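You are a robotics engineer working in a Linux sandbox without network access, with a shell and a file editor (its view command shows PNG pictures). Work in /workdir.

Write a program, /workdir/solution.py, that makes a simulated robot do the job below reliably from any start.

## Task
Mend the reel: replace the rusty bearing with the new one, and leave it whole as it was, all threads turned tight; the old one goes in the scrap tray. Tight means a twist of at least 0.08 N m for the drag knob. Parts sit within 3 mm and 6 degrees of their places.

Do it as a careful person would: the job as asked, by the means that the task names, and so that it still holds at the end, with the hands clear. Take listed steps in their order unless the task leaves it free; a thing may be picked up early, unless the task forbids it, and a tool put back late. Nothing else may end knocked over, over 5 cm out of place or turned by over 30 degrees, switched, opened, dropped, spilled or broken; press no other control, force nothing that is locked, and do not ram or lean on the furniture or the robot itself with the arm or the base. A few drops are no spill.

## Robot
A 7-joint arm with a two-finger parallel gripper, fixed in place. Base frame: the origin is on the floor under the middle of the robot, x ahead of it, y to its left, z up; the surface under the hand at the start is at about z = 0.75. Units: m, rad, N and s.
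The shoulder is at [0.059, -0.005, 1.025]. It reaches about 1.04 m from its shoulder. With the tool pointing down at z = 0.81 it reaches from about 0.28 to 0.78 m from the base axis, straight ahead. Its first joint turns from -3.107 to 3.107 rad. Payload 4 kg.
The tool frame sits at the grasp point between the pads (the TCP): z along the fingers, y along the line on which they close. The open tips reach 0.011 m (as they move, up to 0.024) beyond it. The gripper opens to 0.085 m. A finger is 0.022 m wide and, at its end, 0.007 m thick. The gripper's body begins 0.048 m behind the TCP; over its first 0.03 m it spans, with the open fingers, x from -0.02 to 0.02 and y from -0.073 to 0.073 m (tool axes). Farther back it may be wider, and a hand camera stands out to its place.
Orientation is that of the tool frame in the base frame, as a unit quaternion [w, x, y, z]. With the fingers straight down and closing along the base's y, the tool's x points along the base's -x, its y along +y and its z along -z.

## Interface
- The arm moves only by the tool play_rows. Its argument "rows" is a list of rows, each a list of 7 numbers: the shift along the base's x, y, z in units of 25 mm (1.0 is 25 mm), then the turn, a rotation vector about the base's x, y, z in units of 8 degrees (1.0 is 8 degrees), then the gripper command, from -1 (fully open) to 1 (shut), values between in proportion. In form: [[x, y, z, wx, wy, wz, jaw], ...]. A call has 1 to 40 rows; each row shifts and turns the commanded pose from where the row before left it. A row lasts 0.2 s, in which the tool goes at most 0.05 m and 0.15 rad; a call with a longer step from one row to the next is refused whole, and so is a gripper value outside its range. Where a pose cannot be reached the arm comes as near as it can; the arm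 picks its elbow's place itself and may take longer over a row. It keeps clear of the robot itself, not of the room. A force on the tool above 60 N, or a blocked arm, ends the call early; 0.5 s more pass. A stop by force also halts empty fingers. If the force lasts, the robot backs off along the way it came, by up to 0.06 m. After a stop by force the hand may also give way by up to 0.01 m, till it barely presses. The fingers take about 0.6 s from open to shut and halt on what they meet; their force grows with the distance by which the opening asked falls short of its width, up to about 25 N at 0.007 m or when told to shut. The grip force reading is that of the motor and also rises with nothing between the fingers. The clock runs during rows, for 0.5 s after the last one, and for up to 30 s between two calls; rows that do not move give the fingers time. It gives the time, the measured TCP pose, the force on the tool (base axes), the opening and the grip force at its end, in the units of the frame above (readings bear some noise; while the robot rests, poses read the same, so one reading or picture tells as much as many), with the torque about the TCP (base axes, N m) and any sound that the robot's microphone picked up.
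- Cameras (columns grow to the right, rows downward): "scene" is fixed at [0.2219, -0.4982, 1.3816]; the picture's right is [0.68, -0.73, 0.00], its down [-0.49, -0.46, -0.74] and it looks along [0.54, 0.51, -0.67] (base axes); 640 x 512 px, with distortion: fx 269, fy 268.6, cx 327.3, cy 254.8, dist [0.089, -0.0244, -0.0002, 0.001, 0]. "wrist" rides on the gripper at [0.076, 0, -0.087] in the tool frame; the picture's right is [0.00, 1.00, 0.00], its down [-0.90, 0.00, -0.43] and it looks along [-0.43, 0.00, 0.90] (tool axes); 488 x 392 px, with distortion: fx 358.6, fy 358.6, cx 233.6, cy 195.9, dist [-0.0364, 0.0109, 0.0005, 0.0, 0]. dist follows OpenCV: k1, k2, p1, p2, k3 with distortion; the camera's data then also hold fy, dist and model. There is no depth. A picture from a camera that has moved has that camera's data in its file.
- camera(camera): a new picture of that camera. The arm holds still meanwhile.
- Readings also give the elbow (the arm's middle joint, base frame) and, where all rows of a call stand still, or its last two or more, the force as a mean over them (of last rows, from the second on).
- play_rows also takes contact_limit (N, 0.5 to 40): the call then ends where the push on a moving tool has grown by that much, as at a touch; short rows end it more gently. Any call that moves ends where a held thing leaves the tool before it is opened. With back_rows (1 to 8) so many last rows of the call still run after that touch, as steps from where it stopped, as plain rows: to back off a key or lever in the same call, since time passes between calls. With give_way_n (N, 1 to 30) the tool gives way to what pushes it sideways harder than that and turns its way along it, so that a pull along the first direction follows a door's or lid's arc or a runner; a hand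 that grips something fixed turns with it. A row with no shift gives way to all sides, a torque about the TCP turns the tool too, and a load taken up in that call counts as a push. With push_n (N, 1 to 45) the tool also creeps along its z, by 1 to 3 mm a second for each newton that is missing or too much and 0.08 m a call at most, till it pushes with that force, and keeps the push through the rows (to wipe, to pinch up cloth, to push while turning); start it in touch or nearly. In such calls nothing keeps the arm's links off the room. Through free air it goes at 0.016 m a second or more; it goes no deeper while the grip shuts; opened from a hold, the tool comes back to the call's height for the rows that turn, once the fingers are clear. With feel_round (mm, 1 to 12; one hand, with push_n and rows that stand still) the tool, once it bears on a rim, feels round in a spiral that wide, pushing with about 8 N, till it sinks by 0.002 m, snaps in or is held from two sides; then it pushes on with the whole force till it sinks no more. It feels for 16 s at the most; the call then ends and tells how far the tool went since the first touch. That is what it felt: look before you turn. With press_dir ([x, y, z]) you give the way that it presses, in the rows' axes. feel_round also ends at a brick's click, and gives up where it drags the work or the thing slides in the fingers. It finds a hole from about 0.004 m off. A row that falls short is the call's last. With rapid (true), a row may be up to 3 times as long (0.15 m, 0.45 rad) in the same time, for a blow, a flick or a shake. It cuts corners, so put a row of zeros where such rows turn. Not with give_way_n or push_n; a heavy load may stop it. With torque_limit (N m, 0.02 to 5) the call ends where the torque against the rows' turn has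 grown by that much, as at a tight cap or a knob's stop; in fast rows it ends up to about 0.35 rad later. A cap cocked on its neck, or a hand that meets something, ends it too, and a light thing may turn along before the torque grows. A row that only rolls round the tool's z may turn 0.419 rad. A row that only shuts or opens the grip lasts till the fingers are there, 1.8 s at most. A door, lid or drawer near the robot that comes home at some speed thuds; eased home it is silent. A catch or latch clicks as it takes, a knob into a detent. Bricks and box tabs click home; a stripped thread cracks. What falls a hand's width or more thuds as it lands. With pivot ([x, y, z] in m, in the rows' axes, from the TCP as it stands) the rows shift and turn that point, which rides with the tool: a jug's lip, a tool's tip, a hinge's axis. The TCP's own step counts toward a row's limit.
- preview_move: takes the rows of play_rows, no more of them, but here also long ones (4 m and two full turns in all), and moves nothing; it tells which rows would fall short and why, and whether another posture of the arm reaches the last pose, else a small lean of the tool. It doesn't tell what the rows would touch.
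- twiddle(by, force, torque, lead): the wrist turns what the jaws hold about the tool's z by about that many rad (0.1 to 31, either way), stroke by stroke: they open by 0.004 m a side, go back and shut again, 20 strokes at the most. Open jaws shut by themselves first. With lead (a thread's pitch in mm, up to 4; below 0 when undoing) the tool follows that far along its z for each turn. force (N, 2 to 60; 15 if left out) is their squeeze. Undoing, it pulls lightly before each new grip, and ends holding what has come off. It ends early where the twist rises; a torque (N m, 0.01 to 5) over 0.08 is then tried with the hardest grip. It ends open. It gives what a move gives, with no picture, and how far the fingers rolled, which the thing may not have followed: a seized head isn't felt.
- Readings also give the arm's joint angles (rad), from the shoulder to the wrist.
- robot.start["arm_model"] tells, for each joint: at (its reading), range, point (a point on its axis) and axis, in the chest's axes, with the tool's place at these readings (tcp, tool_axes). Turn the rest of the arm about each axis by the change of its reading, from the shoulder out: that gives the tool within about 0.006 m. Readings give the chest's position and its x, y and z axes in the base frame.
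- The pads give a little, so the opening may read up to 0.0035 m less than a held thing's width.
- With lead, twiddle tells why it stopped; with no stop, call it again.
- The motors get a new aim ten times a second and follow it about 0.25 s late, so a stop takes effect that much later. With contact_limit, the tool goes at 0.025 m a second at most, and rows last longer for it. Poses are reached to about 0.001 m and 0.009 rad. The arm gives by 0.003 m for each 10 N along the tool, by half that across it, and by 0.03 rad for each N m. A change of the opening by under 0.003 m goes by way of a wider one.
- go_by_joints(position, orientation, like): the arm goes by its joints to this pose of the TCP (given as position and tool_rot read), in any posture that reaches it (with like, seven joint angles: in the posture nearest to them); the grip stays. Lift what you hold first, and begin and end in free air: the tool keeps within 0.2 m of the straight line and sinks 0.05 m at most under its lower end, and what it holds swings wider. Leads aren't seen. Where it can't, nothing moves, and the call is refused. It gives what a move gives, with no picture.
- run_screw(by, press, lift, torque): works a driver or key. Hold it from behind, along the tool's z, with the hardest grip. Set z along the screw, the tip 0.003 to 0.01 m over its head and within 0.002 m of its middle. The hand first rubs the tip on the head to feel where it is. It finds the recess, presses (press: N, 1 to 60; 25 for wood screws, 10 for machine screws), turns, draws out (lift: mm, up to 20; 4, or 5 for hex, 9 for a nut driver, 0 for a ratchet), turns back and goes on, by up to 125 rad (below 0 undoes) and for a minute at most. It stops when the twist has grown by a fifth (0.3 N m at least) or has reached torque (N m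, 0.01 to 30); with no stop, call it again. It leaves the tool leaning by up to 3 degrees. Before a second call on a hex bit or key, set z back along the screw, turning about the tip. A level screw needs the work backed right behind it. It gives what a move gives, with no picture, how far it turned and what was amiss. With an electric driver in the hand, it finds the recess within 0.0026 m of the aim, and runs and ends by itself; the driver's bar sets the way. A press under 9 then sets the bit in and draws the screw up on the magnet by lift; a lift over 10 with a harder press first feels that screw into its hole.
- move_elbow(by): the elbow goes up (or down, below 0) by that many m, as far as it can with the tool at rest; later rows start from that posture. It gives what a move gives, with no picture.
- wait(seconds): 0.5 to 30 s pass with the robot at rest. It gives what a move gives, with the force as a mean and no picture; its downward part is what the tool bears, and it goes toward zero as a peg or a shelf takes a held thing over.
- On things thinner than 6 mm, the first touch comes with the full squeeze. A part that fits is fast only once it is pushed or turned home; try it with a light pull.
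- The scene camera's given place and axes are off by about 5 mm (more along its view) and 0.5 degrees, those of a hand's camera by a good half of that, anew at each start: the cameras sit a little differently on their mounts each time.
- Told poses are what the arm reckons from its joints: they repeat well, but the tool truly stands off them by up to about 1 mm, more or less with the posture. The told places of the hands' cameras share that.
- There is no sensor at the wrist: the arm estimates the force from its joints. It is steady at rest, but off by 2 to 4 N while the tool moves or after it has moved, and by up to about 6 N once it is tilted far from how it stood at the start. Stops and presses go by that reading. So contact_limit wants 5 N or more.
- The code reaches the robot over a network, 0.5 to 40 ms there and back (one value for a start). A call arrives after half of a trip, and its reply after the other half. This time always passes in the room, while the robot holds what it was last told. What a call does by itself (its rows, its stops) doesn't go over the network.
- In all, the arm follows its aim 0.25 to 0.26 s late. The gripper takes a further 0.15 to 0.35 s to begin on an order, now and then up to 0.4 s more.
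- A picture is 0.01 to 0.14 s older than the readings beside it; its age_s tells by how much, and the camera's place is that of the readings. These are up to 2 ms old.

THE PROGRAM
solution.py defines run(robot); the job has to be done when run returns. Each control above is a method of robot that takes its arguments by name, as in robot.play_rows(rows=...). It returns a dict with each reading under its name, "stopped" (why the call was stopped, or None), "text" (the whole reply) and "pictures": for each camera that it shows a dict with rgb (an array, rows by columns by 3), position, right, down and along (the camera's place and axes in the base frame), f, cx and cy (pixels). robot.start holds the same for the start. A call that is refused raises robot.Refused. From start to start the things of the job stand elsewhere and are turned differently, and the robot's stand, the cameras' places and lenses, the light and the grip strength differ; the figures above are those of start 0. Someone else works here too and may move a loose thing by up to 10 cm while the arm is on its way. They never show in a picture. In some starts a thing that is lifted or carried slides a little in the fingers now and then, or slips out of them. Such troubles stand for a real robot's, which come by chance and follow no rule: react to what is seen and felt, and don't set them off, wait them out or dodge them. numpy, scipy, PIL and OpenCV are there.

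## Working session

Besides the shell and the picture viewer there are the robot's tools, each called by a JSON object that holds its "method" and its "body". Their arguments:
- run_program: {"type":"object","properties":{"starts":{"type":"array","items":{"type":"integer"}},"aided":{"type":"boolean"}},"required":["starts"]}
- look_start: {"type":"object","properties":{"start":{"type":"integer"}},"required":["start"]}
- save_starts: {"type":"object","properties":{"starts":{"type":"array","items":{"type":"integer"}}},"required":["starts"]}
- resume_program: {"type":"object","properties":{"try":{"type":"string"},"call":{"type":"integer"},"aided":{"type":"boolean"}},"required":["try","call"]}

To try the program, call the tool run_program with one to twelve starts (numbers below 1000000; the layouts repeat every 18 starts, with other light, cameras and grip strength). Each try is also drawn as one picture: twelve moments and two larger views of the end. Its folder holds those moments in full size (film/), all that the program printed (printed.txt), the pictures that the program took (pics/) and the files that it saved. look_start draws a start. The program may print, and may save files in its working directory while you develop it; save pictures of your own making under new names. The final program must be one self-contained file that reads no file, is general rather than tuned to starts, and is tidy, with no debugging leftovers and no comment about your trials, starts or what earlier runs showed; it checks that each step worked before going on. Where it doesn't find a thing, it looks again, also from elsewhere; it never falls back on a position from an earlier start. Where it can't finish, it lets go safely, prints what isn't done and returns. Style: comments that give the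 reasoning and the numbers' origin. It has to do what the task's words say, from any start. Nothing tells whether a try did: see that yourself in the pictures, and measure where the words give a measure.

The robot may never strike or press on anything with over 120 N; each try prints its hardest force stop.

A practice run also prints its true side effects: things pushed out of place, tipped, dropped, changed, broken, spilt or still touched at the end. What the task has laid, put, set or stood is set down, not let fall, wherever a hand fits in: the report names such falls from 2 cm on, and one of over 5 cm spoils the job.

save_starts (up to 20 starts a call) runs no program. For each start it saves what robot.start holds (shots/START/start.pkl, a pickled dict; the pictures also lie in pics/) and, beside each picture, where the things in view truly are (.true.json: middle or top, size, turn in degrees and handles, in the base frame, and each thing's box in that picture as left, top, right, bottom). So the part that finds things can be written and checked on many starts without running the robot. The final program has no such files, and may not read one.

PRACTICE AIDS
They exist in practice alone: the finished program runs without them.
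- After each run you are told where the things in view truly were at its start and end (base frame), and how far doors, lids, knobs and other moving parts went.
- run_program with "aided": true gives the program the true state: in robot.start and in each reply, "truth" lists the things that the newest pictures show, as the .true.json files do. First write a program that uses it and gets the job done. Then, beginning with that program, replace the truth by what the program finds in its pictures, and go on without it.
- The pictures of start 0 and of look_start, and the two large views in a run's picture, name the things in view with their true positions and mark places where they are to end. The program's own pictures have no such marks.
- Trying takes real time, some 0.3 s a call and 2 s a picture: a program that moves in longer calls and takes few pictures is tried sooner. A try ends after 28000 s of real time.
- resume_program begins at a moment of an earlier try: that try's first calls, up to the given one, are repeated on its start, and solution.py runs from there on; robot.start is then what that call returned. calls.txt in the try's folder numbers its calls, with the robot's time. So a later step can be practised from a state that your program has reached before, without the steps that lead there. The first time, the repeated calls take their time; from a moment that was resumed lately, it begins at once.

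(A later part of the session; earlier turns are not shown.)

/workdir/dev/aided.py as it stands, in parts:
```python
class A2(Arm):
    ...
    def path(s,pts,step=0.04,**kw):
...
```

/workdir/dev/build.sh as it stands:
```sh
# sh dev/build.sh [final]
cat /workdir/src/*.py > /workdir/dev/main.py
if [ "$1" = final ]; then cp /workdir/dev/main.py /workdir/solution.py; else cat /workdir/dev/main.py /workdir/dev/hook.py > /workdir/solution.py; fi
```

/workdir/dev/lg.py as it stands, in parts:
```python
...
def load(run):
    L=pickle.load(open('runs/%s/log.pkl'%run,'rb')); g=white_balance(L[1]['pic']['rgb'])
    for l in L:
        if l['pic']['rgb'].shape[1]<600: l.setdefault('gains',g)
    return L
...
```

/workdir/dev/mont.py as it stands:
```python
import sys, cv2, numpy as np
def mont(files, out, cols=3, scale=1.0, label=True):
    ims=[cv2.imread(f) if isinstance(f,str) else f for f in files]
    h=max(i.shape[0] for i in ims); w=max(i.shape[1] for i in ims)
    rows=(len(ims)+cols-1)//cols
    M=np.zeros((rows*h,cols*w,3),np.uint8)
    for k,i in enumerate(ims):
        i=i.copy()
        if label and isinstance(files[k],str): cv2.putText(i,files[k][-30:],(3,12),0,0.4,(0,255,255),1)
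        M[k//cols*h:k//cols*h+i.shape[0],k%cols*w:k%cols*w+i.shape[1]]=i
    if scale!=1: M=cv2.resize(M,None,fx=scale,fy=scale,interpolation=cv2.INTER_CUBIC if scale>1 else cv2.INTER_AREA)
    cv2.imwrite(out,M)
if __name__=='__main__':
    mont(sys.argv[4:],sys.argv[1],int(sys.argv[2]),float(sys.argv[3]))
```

View /workdir/runs/040_start5005/film.png

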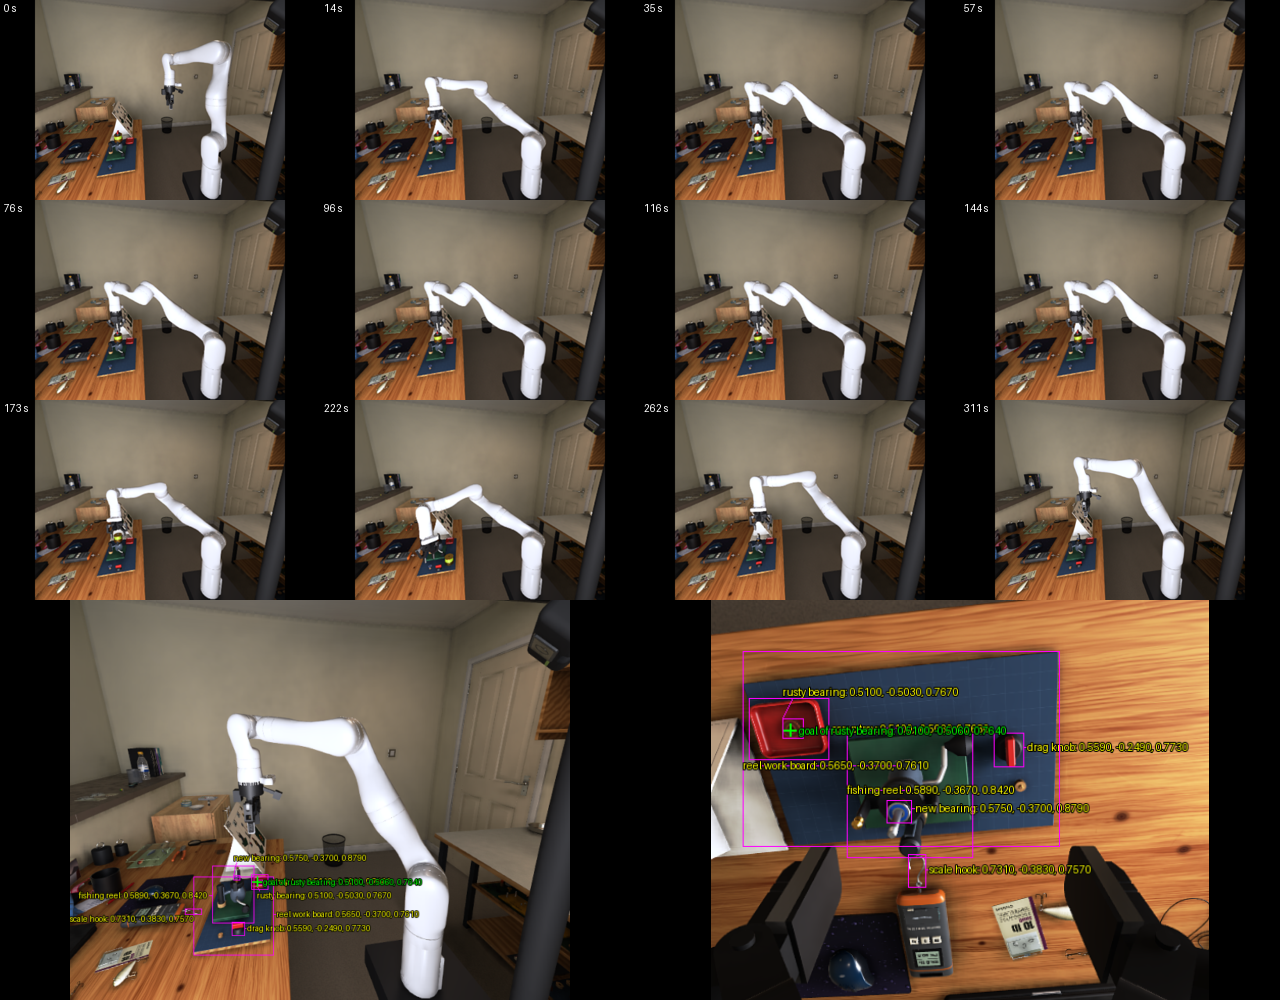

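```bash
cd /workdir && ls runs/040_start5005 runs/040_start5005/pics | head -100; cut -c1-220 runs/040_start5005/calls.txt | sed -n 55,152p; cat dev/hook.py; cat dev/show.py
```

```text
runs/040_start5005:
calls.txt
film
film.png
pics
printed.txt
solution.py

runs/040_start5005/pics:
000_scene.json
000_scene.png
000_wrist.json
000_wrist.png
001_scene.json
001_scene.png
003_wrist.json
003_wrist.png
007_wrist.json
007_wrist.png
009_wrist.json
009_wrist.png
011_wrist.json
011_wrist.png
014_wrist.json
014_wrist.png
016_wrist.json
016_wrist.png
094_wrist.json
094_wrist.png
097_wrist.json
097_wrist.png
099_wrist.json
099_wrist.png
101_wrist.json
101_wrist.png
109_wrist.json
109_wrist.png
111_wrist.json
111_wrist.png
113_wrist.json
113_wrist.png
115_wrist.json
115_wrist.png
122_wrist.json
122_wrist.png
126_wrist.json
126_wrist.png
128_wrist.json
128_wrist.png
131_wrist.json
131_wrist.png
134_wrist.json
134_wrist.png
138_wrist.json
138_wrist.png
142_wrist.json
142_wrist.png
145_wrist.json
145_wrist.png
147_wrist.json
147_wrist.png
149_wrist.json
149_wrist.png
153_wrist.json
153_wrist.png
161_wrist.json
161_wrist.png
164_wrist.json
164_wrist.png
167_wrist.json
167_wrist.png
169_wrist.json
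169_wrist.png
171_wrist.json
171_wrist.png
173_wrist.json
173_wrist.png
175_wrist.json
175_wrist.png
177_wrist.json
177_wrist.png
180_wrist.json
180_wrist.png
182_wrist.json
182_wrist.png
55 119.2 s play_rows
56 120.0 s play_rows
57 124.6 s play_rows
58 125.9 s play_rows
59 129.1 s play_rows
60 129.8 s play_rows
61 134.4 s play_rows
62 135.9 s play_rows
63 139.1 s play_rows
64 139.8 s play_rows
65 144.2 s play_rows
66 145.9 s play_rows
67 149.1 s play_rows
68 149.8 s play_rows
69 151.2 s play_rows
70 152.1 s play_rows
71 158.1 s play_rows
72 158.2 s camera
73 161.1 s play_rows
74 161.2 s camera
75 163.3 s play_rows
76 163.4 s camera
77 167.3 s play_rows
78 167.4 s camera
79 168.8 s play_rows
80 172.5 s play_rows
81 174.1 s play_rows
82 181.5 s play_rows
83 184.4 s play_rows
84 184.5 s camera
85 187.4 s play_rows
86 187.4 s camera
87 189.4 s play_rows
88 189.5 s camera
89 191.9 s play_rows
90 191.9 s camera
91 193.3 s play_rows
92 197.0 s play_rows
93 198.2 s play_rows
94 204.5 s play_rows
95 206.7 s play_rows
96 206.8 s camera
97 208.2 s play_rows
98 216.6 s play_rows
99 216.6 s camera
100 218.5 s play_rows
101 218.5 s camera
102 222.5 s play_rows
103 222.5 s camera
104 223.9 s play_rows
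105 227.7 s play_rows
106 227.7 s camera
107 229.1 s play_rows
108 231.2 s play_rows
109 234.1 s play_rows
110 234.2 s camera
111 235.6 s play_rows
112 239.1 s play_rows
113 239.2 s camera
114 240.2 s play_rows
115 242.5 s play_rows
116 242.6 s camera
117 244.6 s play_rows
118 244.6 s camera
119 246.8 s play_rows
120 246.8 s camera
121 248.3 s play_rows
122 252.0 s play_rows
123 252.0 s camera
124 253.9 s play_rows
125 256.1 s play_rows
126 258.4 s play_rows
127 260.4 s wait
128 262.1 s play_rows
129 263.3 s play_rows
130 263.3 s camera
131 271.9 s play_rows
132 272.9 s play_rows
133 272.9 s camera
134 281.7 s play_rows
135 281.7 s camera
136 284.0 s play_rows
137 284.0 s camera
138 286.0 s play_rows
139 286.0 s camera
140 288.1 s play_rows
141 288.1 s camera
142 290.3 s play_rows
143 290.4 s camera
144 294.6 s play_rows
145 294.6 s camera
146 297.8 s play_rows
147 297.8 s camera
148 301.0 s play_rows
149 301.1 s camera
150 302.5 s play_rows
151 311.0 s play_rows


# ================================================================ dev hook (not part of the final program)
import pickle, time, traceback
_run = run
DROP = 0
_NAMES = {NEW: 'new bearing', OLD: 'rusty bearing', SPOOL: 'reel spool', KNOB: 'drag knob', TRAY: 'scrap tray'}
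_f = lambda v, k=1000: ' '.join('%.1f' % (x * k) for x in v)


class _Logged:
    def __init__(s, robot):
        s.r = robot; s.start = robot.start; s.Refused = robot.Refused; s.log = []; s.out = open('trace.txt', 'w'); s.n = 0
        s.now = {k: v for k, v in robot.start.items() if k not in ('pictures', 'truth')}; s.truth = robot.start.get('truth', []); s.stack = []; s.job = None; s.seen = {}; s.drops = 0; s.watch = None; s.rng = np.random.default_rng(int(robot.start["pictures"]["wrist"]["rgb"].sum()))

    def say(s, *a, loud=False):
        line = '%3d %5.1f ' % (s.n, s.now['time_s']) + ' '.join(str(x) for x in a)
        s.out.write(line + '\n'); s.out.flush()
        if loud: print(line[:200])

    def T(s, name):
        for t in s.truth:
            if t['name'] == name and 'centre' in t: return t

    def __getattr__(s, name):
        def call(**kw):
            j = s.job; dropped = False
            if DROP and name == 'play_rows' and j and j.held in (KNOB, SPOOL) and s.stack and s.stack[-1] == 'travel' and len(kw['rows']) > 6 and s.drops < DROP and not any('stand_up' in x for x in s.stack):
                k = s.rng.integers(2, len(kw['rows'])); rows = kw['rows'][:k + 1]; dropped = True; s.drops += 1
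                for row in rows[-3:]: row[6] = 1 - 2 * (j.held.width + 0.008) / WIDE
                s.say('DROP', j.held.name, '/'.join(s.stack[:2]), 'row', k, 'of', len(kw['rows']), loud=True); kw['rows'] = rows
            r = getattr(s.r, name)(**kw); s.n += 1
            if dropped: r = dict(r, text=r['text'] + '\nstopped: (forced) left the tool'); s.watch = _NAMES[j.held]
            if name == 'camera':
                s.truth = r.get('truth', []); j = s.job
                state = dict(mount=j.mount, at={k.name: (v.p, v.R) for k, v in j.at.items()}, on={k.name: (v.p, v.R) for k, v in j.on_shaft.items()},
                             held=j.held and j.held.name, in_hand=j.in_hand and (j.in_hand.p, j.in_hand.R), tall=j.tall, mat=j.mat and (j.mat.p, j.mat.R))
                s.log.append(dict(tag='/'.join(s.stack), n=s.n, pic=r['pictures'][kw['camera']], truth=s.truth, now=s.now, state=state, gains=j.gains))
                s.say('picture', len(s.log) - 1, '/'.join(s.stack))
                t = s.watch and s.T(s.watch)
                if t: s.say('LANDED', s.watch, _f(np.array(t['centre']) - j.at[REEL].p), 'tilt', t['tilt'], loud=True); s.watch = None
                for t in s.truth:
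                    if 'centre' in t and t['name'] in ('new bearing', 'scrap tray', 'fishing reel', 'reel spool', 'drag knob', 'rusty bearing'):
                        if j.held and _NAMES[j.held] == t['name']: s.seen.pop(t['name'], None); continue
                        o = s.seen.get(t['name'])
                        if o and np.linalg.norm(np.array(o['centre']) - t['centre']) > 0.008: s.say('TRUE MOVE', t['name'], o['centre'], t['centre'], t.get('yaw'), t.get('tilt'), loud=True)
                        s.seen[t['name']] = t
            else:
                s.now = {k: v for k, v in r.items() if k not in ('pictures', 'truth')}
                extra = [x for x in r['text'].split('\n') if not x.startswith(('chest', 'elbow', 'time_s', 'position', 'tool_rot', 'contact_f', 'wrist_t', 'opening', 'finger_f', 'joint', 'mean'))]
                w, x, y, z = r['tool_rot']; R = Rotation.from_quat([x, y, z, w]).as_matrix() @ OVER
                s.say('  ', s.stack[-1] if s.stack else '', name, len(kw.get('rows', [])), {k: v for k, v in kw.items() if k not in ('rows', 'like', 'position', 'orientation')} or '',
                      'p', _f(r['position']), 'yaw %.1f' % (Pose([0, 0, 0], R).yaw % 360), 'q7 %.0f' % np.degrees(r['joint angles'][6]), 'F', _f(r['contact_force'], 1), 'Tz', r['wrist_torque'][2], 'o', r['opening'], ' | '.join(extra)[:150])
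                if not dropped and any(w in r['text'] for w in ('left the', 'out of reach', 'blocked', 'above 60')) or r['stopped'] and 'line' not in r['text'] and 'torque' not in r['stopped']: s.say('EVENT', '/'.join(s.stack), _f(r['position']), extra, loud=True)
            return r
        return call


def run(robot):
    L = _Logged(robot)

    def wrap(name):
        f = getattr(Job, name)
        def g(self, *a, **k):
            L.job = self
            tag = name + ''.join(':' + x.name.split()[0] for x in a if isinstance(x, Thing))
            quiet = name in ('find', 'feel')
            if not quiet: L.stack.append(tag)
            t0 = time.process_time(); before = self.in_hand; part = self.held
            try:
                r = f(self, *a, **k)
            except (Failed, Slipped) as e:
                if not getattr(e, 'told', 0): e.told = 1; L.say('RAISED', type(e).__name__, e, '/'.join(L.stack), loud=not (DROP and L.watch))
                raise
            finally:
                if not quiet: L.stack.pop()
            if name == 'find':
                th = a[1]; msg = 'not found'
                t = L.T(_NAMES.get(th, 'fishing reel'))
                if r:
                    p = self.where(th); msg = 'at ' + _f(p.p) + ' yaw %.1f' % p.yaw + (' on shaft' if th in self.on_shaft else '')
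                    if t and th is not REEL: msg += ' err ' + _f(p(np.array([0, 0, th.bulk[0, 3] / 2])) - t['centre'])
                L.say('find', th.name, msg, 'true', t and (t['centre'], t['yaw'], t['tilt']), 'cpu %.1f' % (time.process_time() - t0))
            if name == 'feel':
                t = L.T(_NAMES[self.held]); slid = abs(self.in_hand.p[2] - before.p[2]) > 0.003
                L.say('feel', self.held.name, _f(self.in_hand.p), 'true', t and (_f(self.arm.hand.inverse()(np.array(t['centre'])) - [0, 0, self.held.bulk[0, 3] / 2]), t['tilt']), loud=slid)
            if name in ('touch_down', 'comes_free', 'catch_thread'): L.say(name, r)
            if name == 'calibrate': L.say('calibrated', _f(self.at[REEL].p), self.at[REEL].yaw, _f(self.mount))
            return r
        setattr(Job, name, g)

    for name in ('find', 'feel', 'survey', 'calibrate', 'search', 'approach', 'reach_for', 'close_on', 'fetch', 'take_wing', 'wind', 'comes_free', 'unscrew', 'catch_thread',
                 'tighten', 'touch_down', 'let_go', 'park', 'scrap', 'refit', 'move', 'withdraw', 'travel', 'stand_up'):
        if hasattr(Job, name): wrap(name)
    try:
        _run(L)
    except Exception:
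        print(traceback.format_exc()[-900:])
    finally:
        L.say('end, cpu %.0f' % time.process_time(), loud=True)
        pickle.dump(L.log, open('log.pkl', 'wb'))
import sys; sys.path.insert(0,'dev')
import pickle,cv2,numpy as np
from mont import mont
L=pickle.load(open('runs/%s/log.pkl'%sys.argv[1],'rb')); ims=[]
for i in eval(sys.argv[2]):
    l=L[i]; im=cv2.cvtColor(l['pic']['rgb'],cv2.COLOR_RGB2BGR).copy(); cv2.putText(im,str(i)+' '+l['tag'][-34:],(3,18),0,.6,(0,255,255),2); ims.append(im)
mont(ims,'dev/m1.png',int(sys.argv[3]) if len(sys.argv)>3 else 4,float(sys.argv[4]) if len(sys.argv)>4 else .7)
```

```bash
cd /workdir && cat dev/mont.py; python3 - <<'E'
import sys; sys.path.insert(0,'dev')
import cv2, json
from mont import mont
ims=[]
for n in (109,113,115,147,149,153,161,164):
    im=cv2.imread('runs/040_start5005/pics/%03d_wrist.png'%n); cv2.putText(im,str(n),(3,18),0,.6,(0,255,255),2); ims.append(im)
    j=json.load(open('runs/040_start5005/pics/%03d_wrist.json'%n)); print(n,j['position'],j.get('time_s'))
mont(ims,'dev/m1.png',4,.7)
E
cat runs/040_start5005/printed.txt; ls runs/040_start5005/film
```

```text
import sys, cv2, numpy as np
def mont(files, out, cols=3, scale=1.0, label=True):
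    ims=[cv2.imread(f) if isinstance(f,str) else f for f in files]
    h=max(i.shape[0] for i in ims); w=max(i.shape[1] for i in ims)
    rows=(len(ims)+cols-1)//cols
    M=np.zeros((rows*h,cols*w,3),np.uint8)
    for k,i in enumerate(ims):
        i=i.copy()
        if label and isinstance(files[k],str): cv2.putText(i,files[k][-30:],(3,12),0,0.4,(0,255,255),1)
        M[k//cols*h:k//cols*h+i.shape[0],k%cols*w:k%cols*w+i.shape[1]]=i
    if scale!=1: M=cv2.resize(M,None,fx=scale,fy=scale,interpolation=cv2.INTER_CUBIC if scale>1 else cv2.INTER_AREA)
    cv2.imwrite(out,M)
if __name__=='__main__':
    mont(sys.argv[4:],sys.argv[1],int(sys.argv[2]),float(sys.argv[3]))
109 [0.4954, -0.1823, 0.9192] None
113 [0.4951, -0.1827, 0.9469] None
115 [0.5763, -0.2956, 1.0418] None
147 [0.5751, -0.2938, 1.0386] None
149 [0.4952, -0.1821, 0.9457] None
153 [0.4954, -0.1832, 0.8863] None
161 [0.5363, -0.2401, 1.0854] None
164 [0.4197, -0.3055, 1.1856] None
Stopped, because the spool is nowhere to be seen. Not done: put the spool back; screw the drag knob tight.
00_0s.png
01_14s.png
02_35s.png
03_57s.png
04_76s.png
05_96s.png
06_116s.png
07_144s.png
08_173s.png
09_222s.png
10_262s.png
11_311s.png
```

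View /workdir/dev/m1.png

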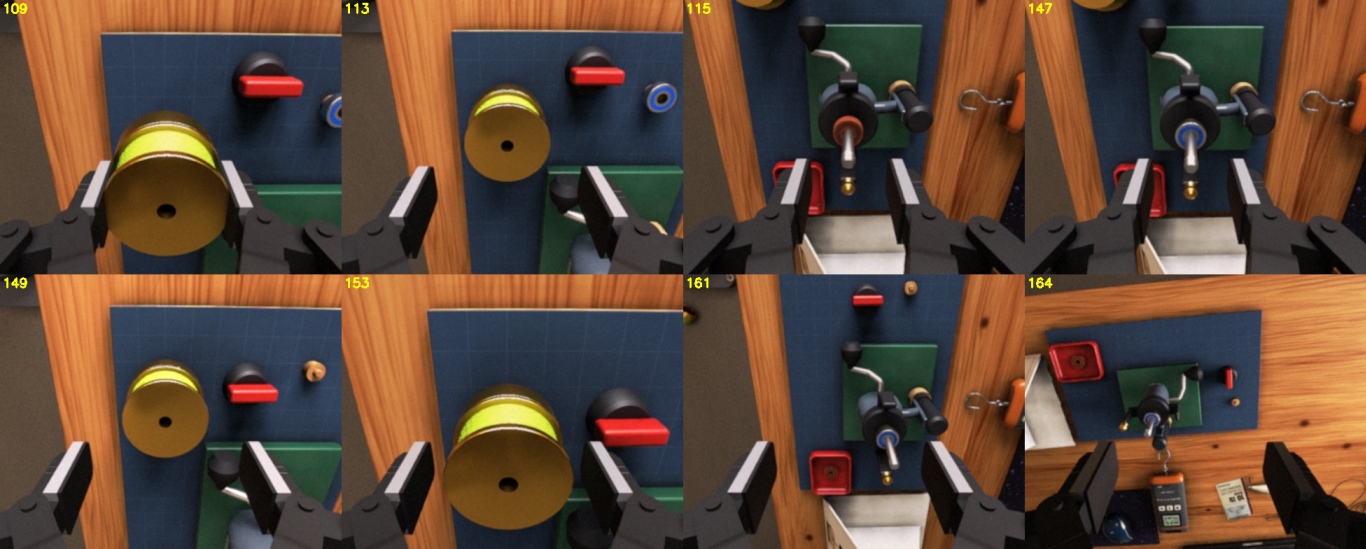

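```bash
cd /workdir && cp solution.py /tmp/solution_final_v9.py && cp -r src /tmp/src_v9 && sh dev/build.sh && wc -l solution.py && cat dev/tr.sh
```

```text
1271 solution.py
# sh dev/tr.sh RUN FROM TO  (call numbers), compact trace
awk -v a=$2 -v b=$3 '$1>=a && $1<=b' runs/$1/trace.txt | sed 's/stopped in row/STOP/; s/play_rows//; s/: the force on.*//; s/{.contact_limit.: \([0-9]*\)}/c\1/; s/ cpu.*//; s/q7 [-0-9]* //; s/  */ /g; s/[][(),]//g' | tr -d "'" | cut -c1-140 | grep -v "${4:-zzzz}"
```

{"method": "run_program", "body": {"starts": [5005], "aided": true}}

```text
start 5005: the program ran to its end; ended at 403 s after 187 calls; force stops 0; side effects: none; picture: runs/041_start5005/film.png
truly, at the start (base frame, m): new bearing middle [0.61, -0.235, 0.771], turned -90.0 degrees; reel spool middle [0.575, -0.37, 0.89], turned -90.0 degrees; drag knob middle [0.575, -0.37, 0.927], turned -90.0 degrees; scrap tray top [0.51, -0.505, 0.764], turned -90.0 degrees
truly, at the end (base frame, m): reel spool middle [0.576, -0.37, 0.89], turned -90.0 degrees; drag knob middle [0.576, -0.37, 0.927], turned -90.0 degrees; rusty bearing middle [0.511, -0.504, 0.767], turned -90.0 degrees; scrap tray top [0.511, -0.505, 0.764], turned -90.0 degrees; fishing reel middle [0.59, -0.367, 0.842], turned -90.0 degrees; reel work board middle [0.565, -0.37, 0.761], turned -90.0 degrees; scrap tray middle [0.511, -0.505, 0.768], turned -90.0 degrees; scale hook middle [0.731, -0.383, 0.757], turned to -0.1 degrees (shut -100.0, open 100.0); battery lid middle [0.8, -0.385, 0.778], turned to -0.0 degrees (shut 0.0, open 120.0)
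truly, parts that move: scale hook turns from -100 (shut) to 100 (open) degrees: -0.1 at the start, -0.1 to -0.1 on the way, -0.1 at the end; battery lid turns from 0 (shut) to 120 (open) degrees: -0 at the start, -0 to -0 on the way, -0 at the end; scale power button slides from 0 (shut) to 2 (open) mm: -0 at the start, -0 to -0 on the way, -0 at the end; scale zero button slides from 0 (shut) to 2 (open) mm: -0 at the start, -0 to -0 on the way, -0 at the end; scale unit button slides from 0 (shut) to 2 (open) mm: -0 at the start, -0 to -0 on the way, -0 at the end; scale ring turns from -100 (shut) to 100 (open) degrees: 15.1 at the start, 15.1 to 15.1 on the way, 15.1 at the end; load stem slides from -1 (shut) to 6 (open) mm: -0 at the start, -0 to -0 on the way, -0 at the end; battery lid catch turns from 0 (shut) to 30 (open) degrees: -0 at the start, -0 to -0 on the way, -0 at the end
The reel is mended, and the rusty bearing lies in the tray.
187 402.7 end, cpu 10
```

```bash
cd /workdir && cat > solution.py <<'E'
import cv2
def run(robot):
    print(robot.start['text'][:900])
    for i in range(3):
        for c in ('wrist','scene'):
            r = robot.camera(camera=c)
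            cv2.imwrite('p%d_%s.png'%(i,c), r['pictures'][c]['rgb'][...,::-1])
            print(r['time_s'], [ (t['centre'], t.get('tilt')) for t in r.get('truth',[]) if t['name']=='reel spool' and 'centre' in t])
E
```

```text
(no output)
```

{"method": "resume_program", "body": {"try": "040_start5005", "call": 126, "aided": true}}

```text
start 5005: the program crashed; ended at 258 s after 1 calls; force stops 0; side effects: reel spool on the floor; picture: runs/042_start5005/film.png
truly, at the start (base frame, m): new bearing middle [0.61, -0.235, 0.771], turned -90.0 degrees; reel spool middle [0.575, -0.37, 0.89], turned -90.0 degrees; drag knob middle [0.575, -0.37, 0.927], turned -90.0 degrees; scrap tray top [0.51, -0.505, 0.764], turned -90.0 degrees
truly, at the end (base frame, m): new bearing middle [0.575, -0.37, 0.879], turned -126.0 degrees; reel spool middle [0.105, -0.239, 0.16], turned 176.0 degrees; drag knob middle [0.559, -0.249, 0.773], turned 1.0 degrees; rusty bearing middle [0.51, -0.503, 0.767], turned -90.0 degrees; scrap tray top [0.51, -0.506, 0.764], turned -90.0 degrees; fishing reel middle [0.589, -0.367, 0.842], turned -90.0 degrees; reel work board middle [0.565, -0.37, 0.761], turned -90.0 degrees; scrap tray middle [0.51, -0.506, 0.768], turned -90.0 degrees; scale hook middle [0.731, -0.383, 0.757], turned to -0.1 degrees (shut -100.0, open 100.0); scale ring middle [0.757, -0.384, 0.764], turned to 15.1 degrees (shut -100.0, open 100.0); load stem middle [0.768, -0.384, 0.764], slid to -0.0 (shut -0.001, open 0.006); battery lid middle [0.8, -0.385, 0.778], turned to -0.0 degrees (shut 0.0, open 120.0); treble hook middle [0.809, -0.203, 0.757], turned -179.0 degrees; scale power button middle [0.848, -0.368, 0.78], slid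 to -0.0 (shut 0.0, open 0.002); treble hook middle [0.812, -0.153, 0.758], turned -167.0 degrees; fish scale middle [0.855, -0.385, 0.764], turned -91.0 degrees
truly, parts that move: scale hook turns from -100 (shut) to 100 (open) degrees: -0.1 at the start, -0.1 to -0.1 on the way, -0.1 at the end; battery lid turns from 0 (shut) to 120 (open) degrees: -0 at the start, -0 to -0 on the way, -0 at the end; scale power button slides from 0 (shut) to 2 (open) mm: -0 at the start, -0 to -0 on the way, -0 at the end; link pack lid turns from 0 (shut) to 170 (open) degrees: -0 at the start, -0 to -0 on the way, -0 at the end; scale ring turns from -100 (shut) to 100 (open) degrees: 15.1 at the start, 15.1 to 15.1 on the way, 15.1 at the end; load stem slides from -1 (shut) to 6 (open) mm: -0 at the start, -0 to -0 on the way, -0 at the end
time_s: 258.4
position: [0.5353, -0.3174, 0.9922]
tool_rot: [-0.004, 0.709, 0.705, 0.0]
contact_force: [0.4, -0.2, -1.0]
wrist_torque: [0.09, 0.25, -0.19]
opening: 0.0
finger_force: 34.5
joint angles: [-0.972, 0.84, -0.939, 1.035, 0.642, 1.539, 1.77]
elbow: [0.228, -0.2609, 1.31]
joints allow a turn about the tool's z of: [5.411, -1.396]
chest position: [0.0001, 0.0, 1.0247]
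chest axes: [[1.0, 0.0, 0.0], [0.0, 1.0, 0.0001], [0.0, -0.0001, 1.0]]
heard: thud, thud
stopped in row 9: the held thing left the tool; the commanded pose is now the measured one
Traceback (most recent call last):
  File "solution.py", line 8, in run
    print(r['time_s'], [ (t['centre'], t.get('tilt')) for t in r.get('truth',[]) if t['name']=='reel spool' and 'centre' in t])
          ~^^^^^^^^^^
KeyError: 'time_s'
```

```bash
cd /workdir && cat dev/build.sh; for f in src/*.py; do echo "== $f"; head -c 120 $f | head -3 | cat -A | cut -c1-80; tail -n 3 $f | cat -A | cut -c1-80; done; python3 -m pycodestyle --version 2>&1 | head -1; grep -c " wait" runs/040_*/calls.txt
```

```text
# sh dev/build.sh [final]
cat /workdir/src/*.py > /workdir/dev/main.py
if [ "$1" = final ]; then cp /workdir/dev/main.py /workdir/solution.py; else cat /workdir/dev/main.py /workdir/dev/hook.py > /workdir/solution.py; fi
== src/a_things.py
"""Mend the reel: swap its rusty bearing for the new one and put it together aga
$
The drag knob and the spool are tak
OLD = Part("old bearing", (Outline(lathe((11, 0), (11, 7)), "rust", True),$
                           Outline(lathe((3.9, 7)), "rust", False)), **BEARING)$
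$
== src/b_vision.py
$
# ---------------------------------------------------------------- seeing$
$
    painted = paint[near] == [[1], [2]]$
    seen = np.array([view.colour[piece.colour][near] for piece in (CONE, WING)])
    return np.mean((painted * seen).sum(1) / (np.maximum(painted, seen).sum(1) +
== src/c_hand.py
$
# ---------------------------------------------------------------- the arm$
$
    def rest(self, seconds):$
        self.reading = self.robot.wait(seconds=seconds)$
$
== src/d_bench.py
$
# ---------------------------------------------------------------- the bench$
$
            if not any(self.find(view, thing) for view in reversed(views)):$
                self.search(thing)$
$
== src/e_job.py
$
# ---------------------------------------------------------------- the job$
$
    except (Failed, robot.Refused) as why:$
        print(f"Stopped, because {why}. Not done: {'; '.join(step[0] for step in
    job.withdraw()$
python3.13: No module named pycodestyle
runs/040_start5000/calls.txt:0
runs/040_start5001/calls.txt:0
runs/040_start5002/calls.txt:0
runs/040_start5003/calls.txt:0
runs/040_start5004/calls.txt:0
runs/040_start5005/calls.txt:1
runs/040_start5006/calls.txt:1
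runs/040_start5007/calls.txt:0
runs/040_start5008/calls.txt:0
runs/040_start5009/calls.txt:1
runs/040_start5010/calls.txt:0
runs/040_start5011/calls.txt:0
```

```bash
cd /workdir && echo >> src/b_vision.py && sh dev/build.sh final && diff solution.py /tmp/solution_final_v9.py; cat > dev/around.py <<'E'
import sys; sys.path.insert(0,'dev')
import cv2, glob
from mont import mont
ims=[]
for run in sys.argv[1:]:
    calls=[l.split() for l in open('runs/%s/calls.txt'%run)]
    cams=[c for c in calls if c[-1]=='camera'][1:]
    pics=sorted(glob.glob('runs/%s/pics/*_wrist.png'%run))[1:]
    for c in calls:
        if c[-1]=='wait':
            n=int(c[0]); k=sum(int(x[0])<n for x in cams)
            print(run,len(cams),len(pics),' | '.join(' '.join(x[:2]+x[3:]) for x in calls[n-8:n+4]))
            for i in range(k-2,k+2):
                im=cv2.imread(pics[i]); cv2.putText(im,'%s call %s %ss'%(run[-4:],cams[i][0],cams[i][1]),(3,18),0,.6,(0,255,255),2); ims.append(im)
mont(ims,'dev/m1.png',4,.7)
E
python3 dev/around.py 040_start5006 040_start5009
```

```text
358d357
< 
040_start5006 40 40 142 288.4 play_rows | 143 297.4 play_rows | 144 297.4 camera | 145 300.6 play_rows | 146 300.6 camera | 147 303.0 play_rows | 148 303.0 camera | 149 305.1 wait | 150 305.8 play_rows | 151 307.6 play_rows | 152 307.6 camera | 153 311.6 play_rows
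040_start5009 34 34 72 162.4 camera | 73 164.7 play_rows | 74 164.7 camera | 75 166.2 play_rows | 76 169.9 play_rows | 77 171.7 play_rows | 78 177.9 play_rows | 79 179.9 wait | 80 181.7 play_rows | 81 182.9 play_rows | 82 182.9 camera | 83 184.5 play_rows
```

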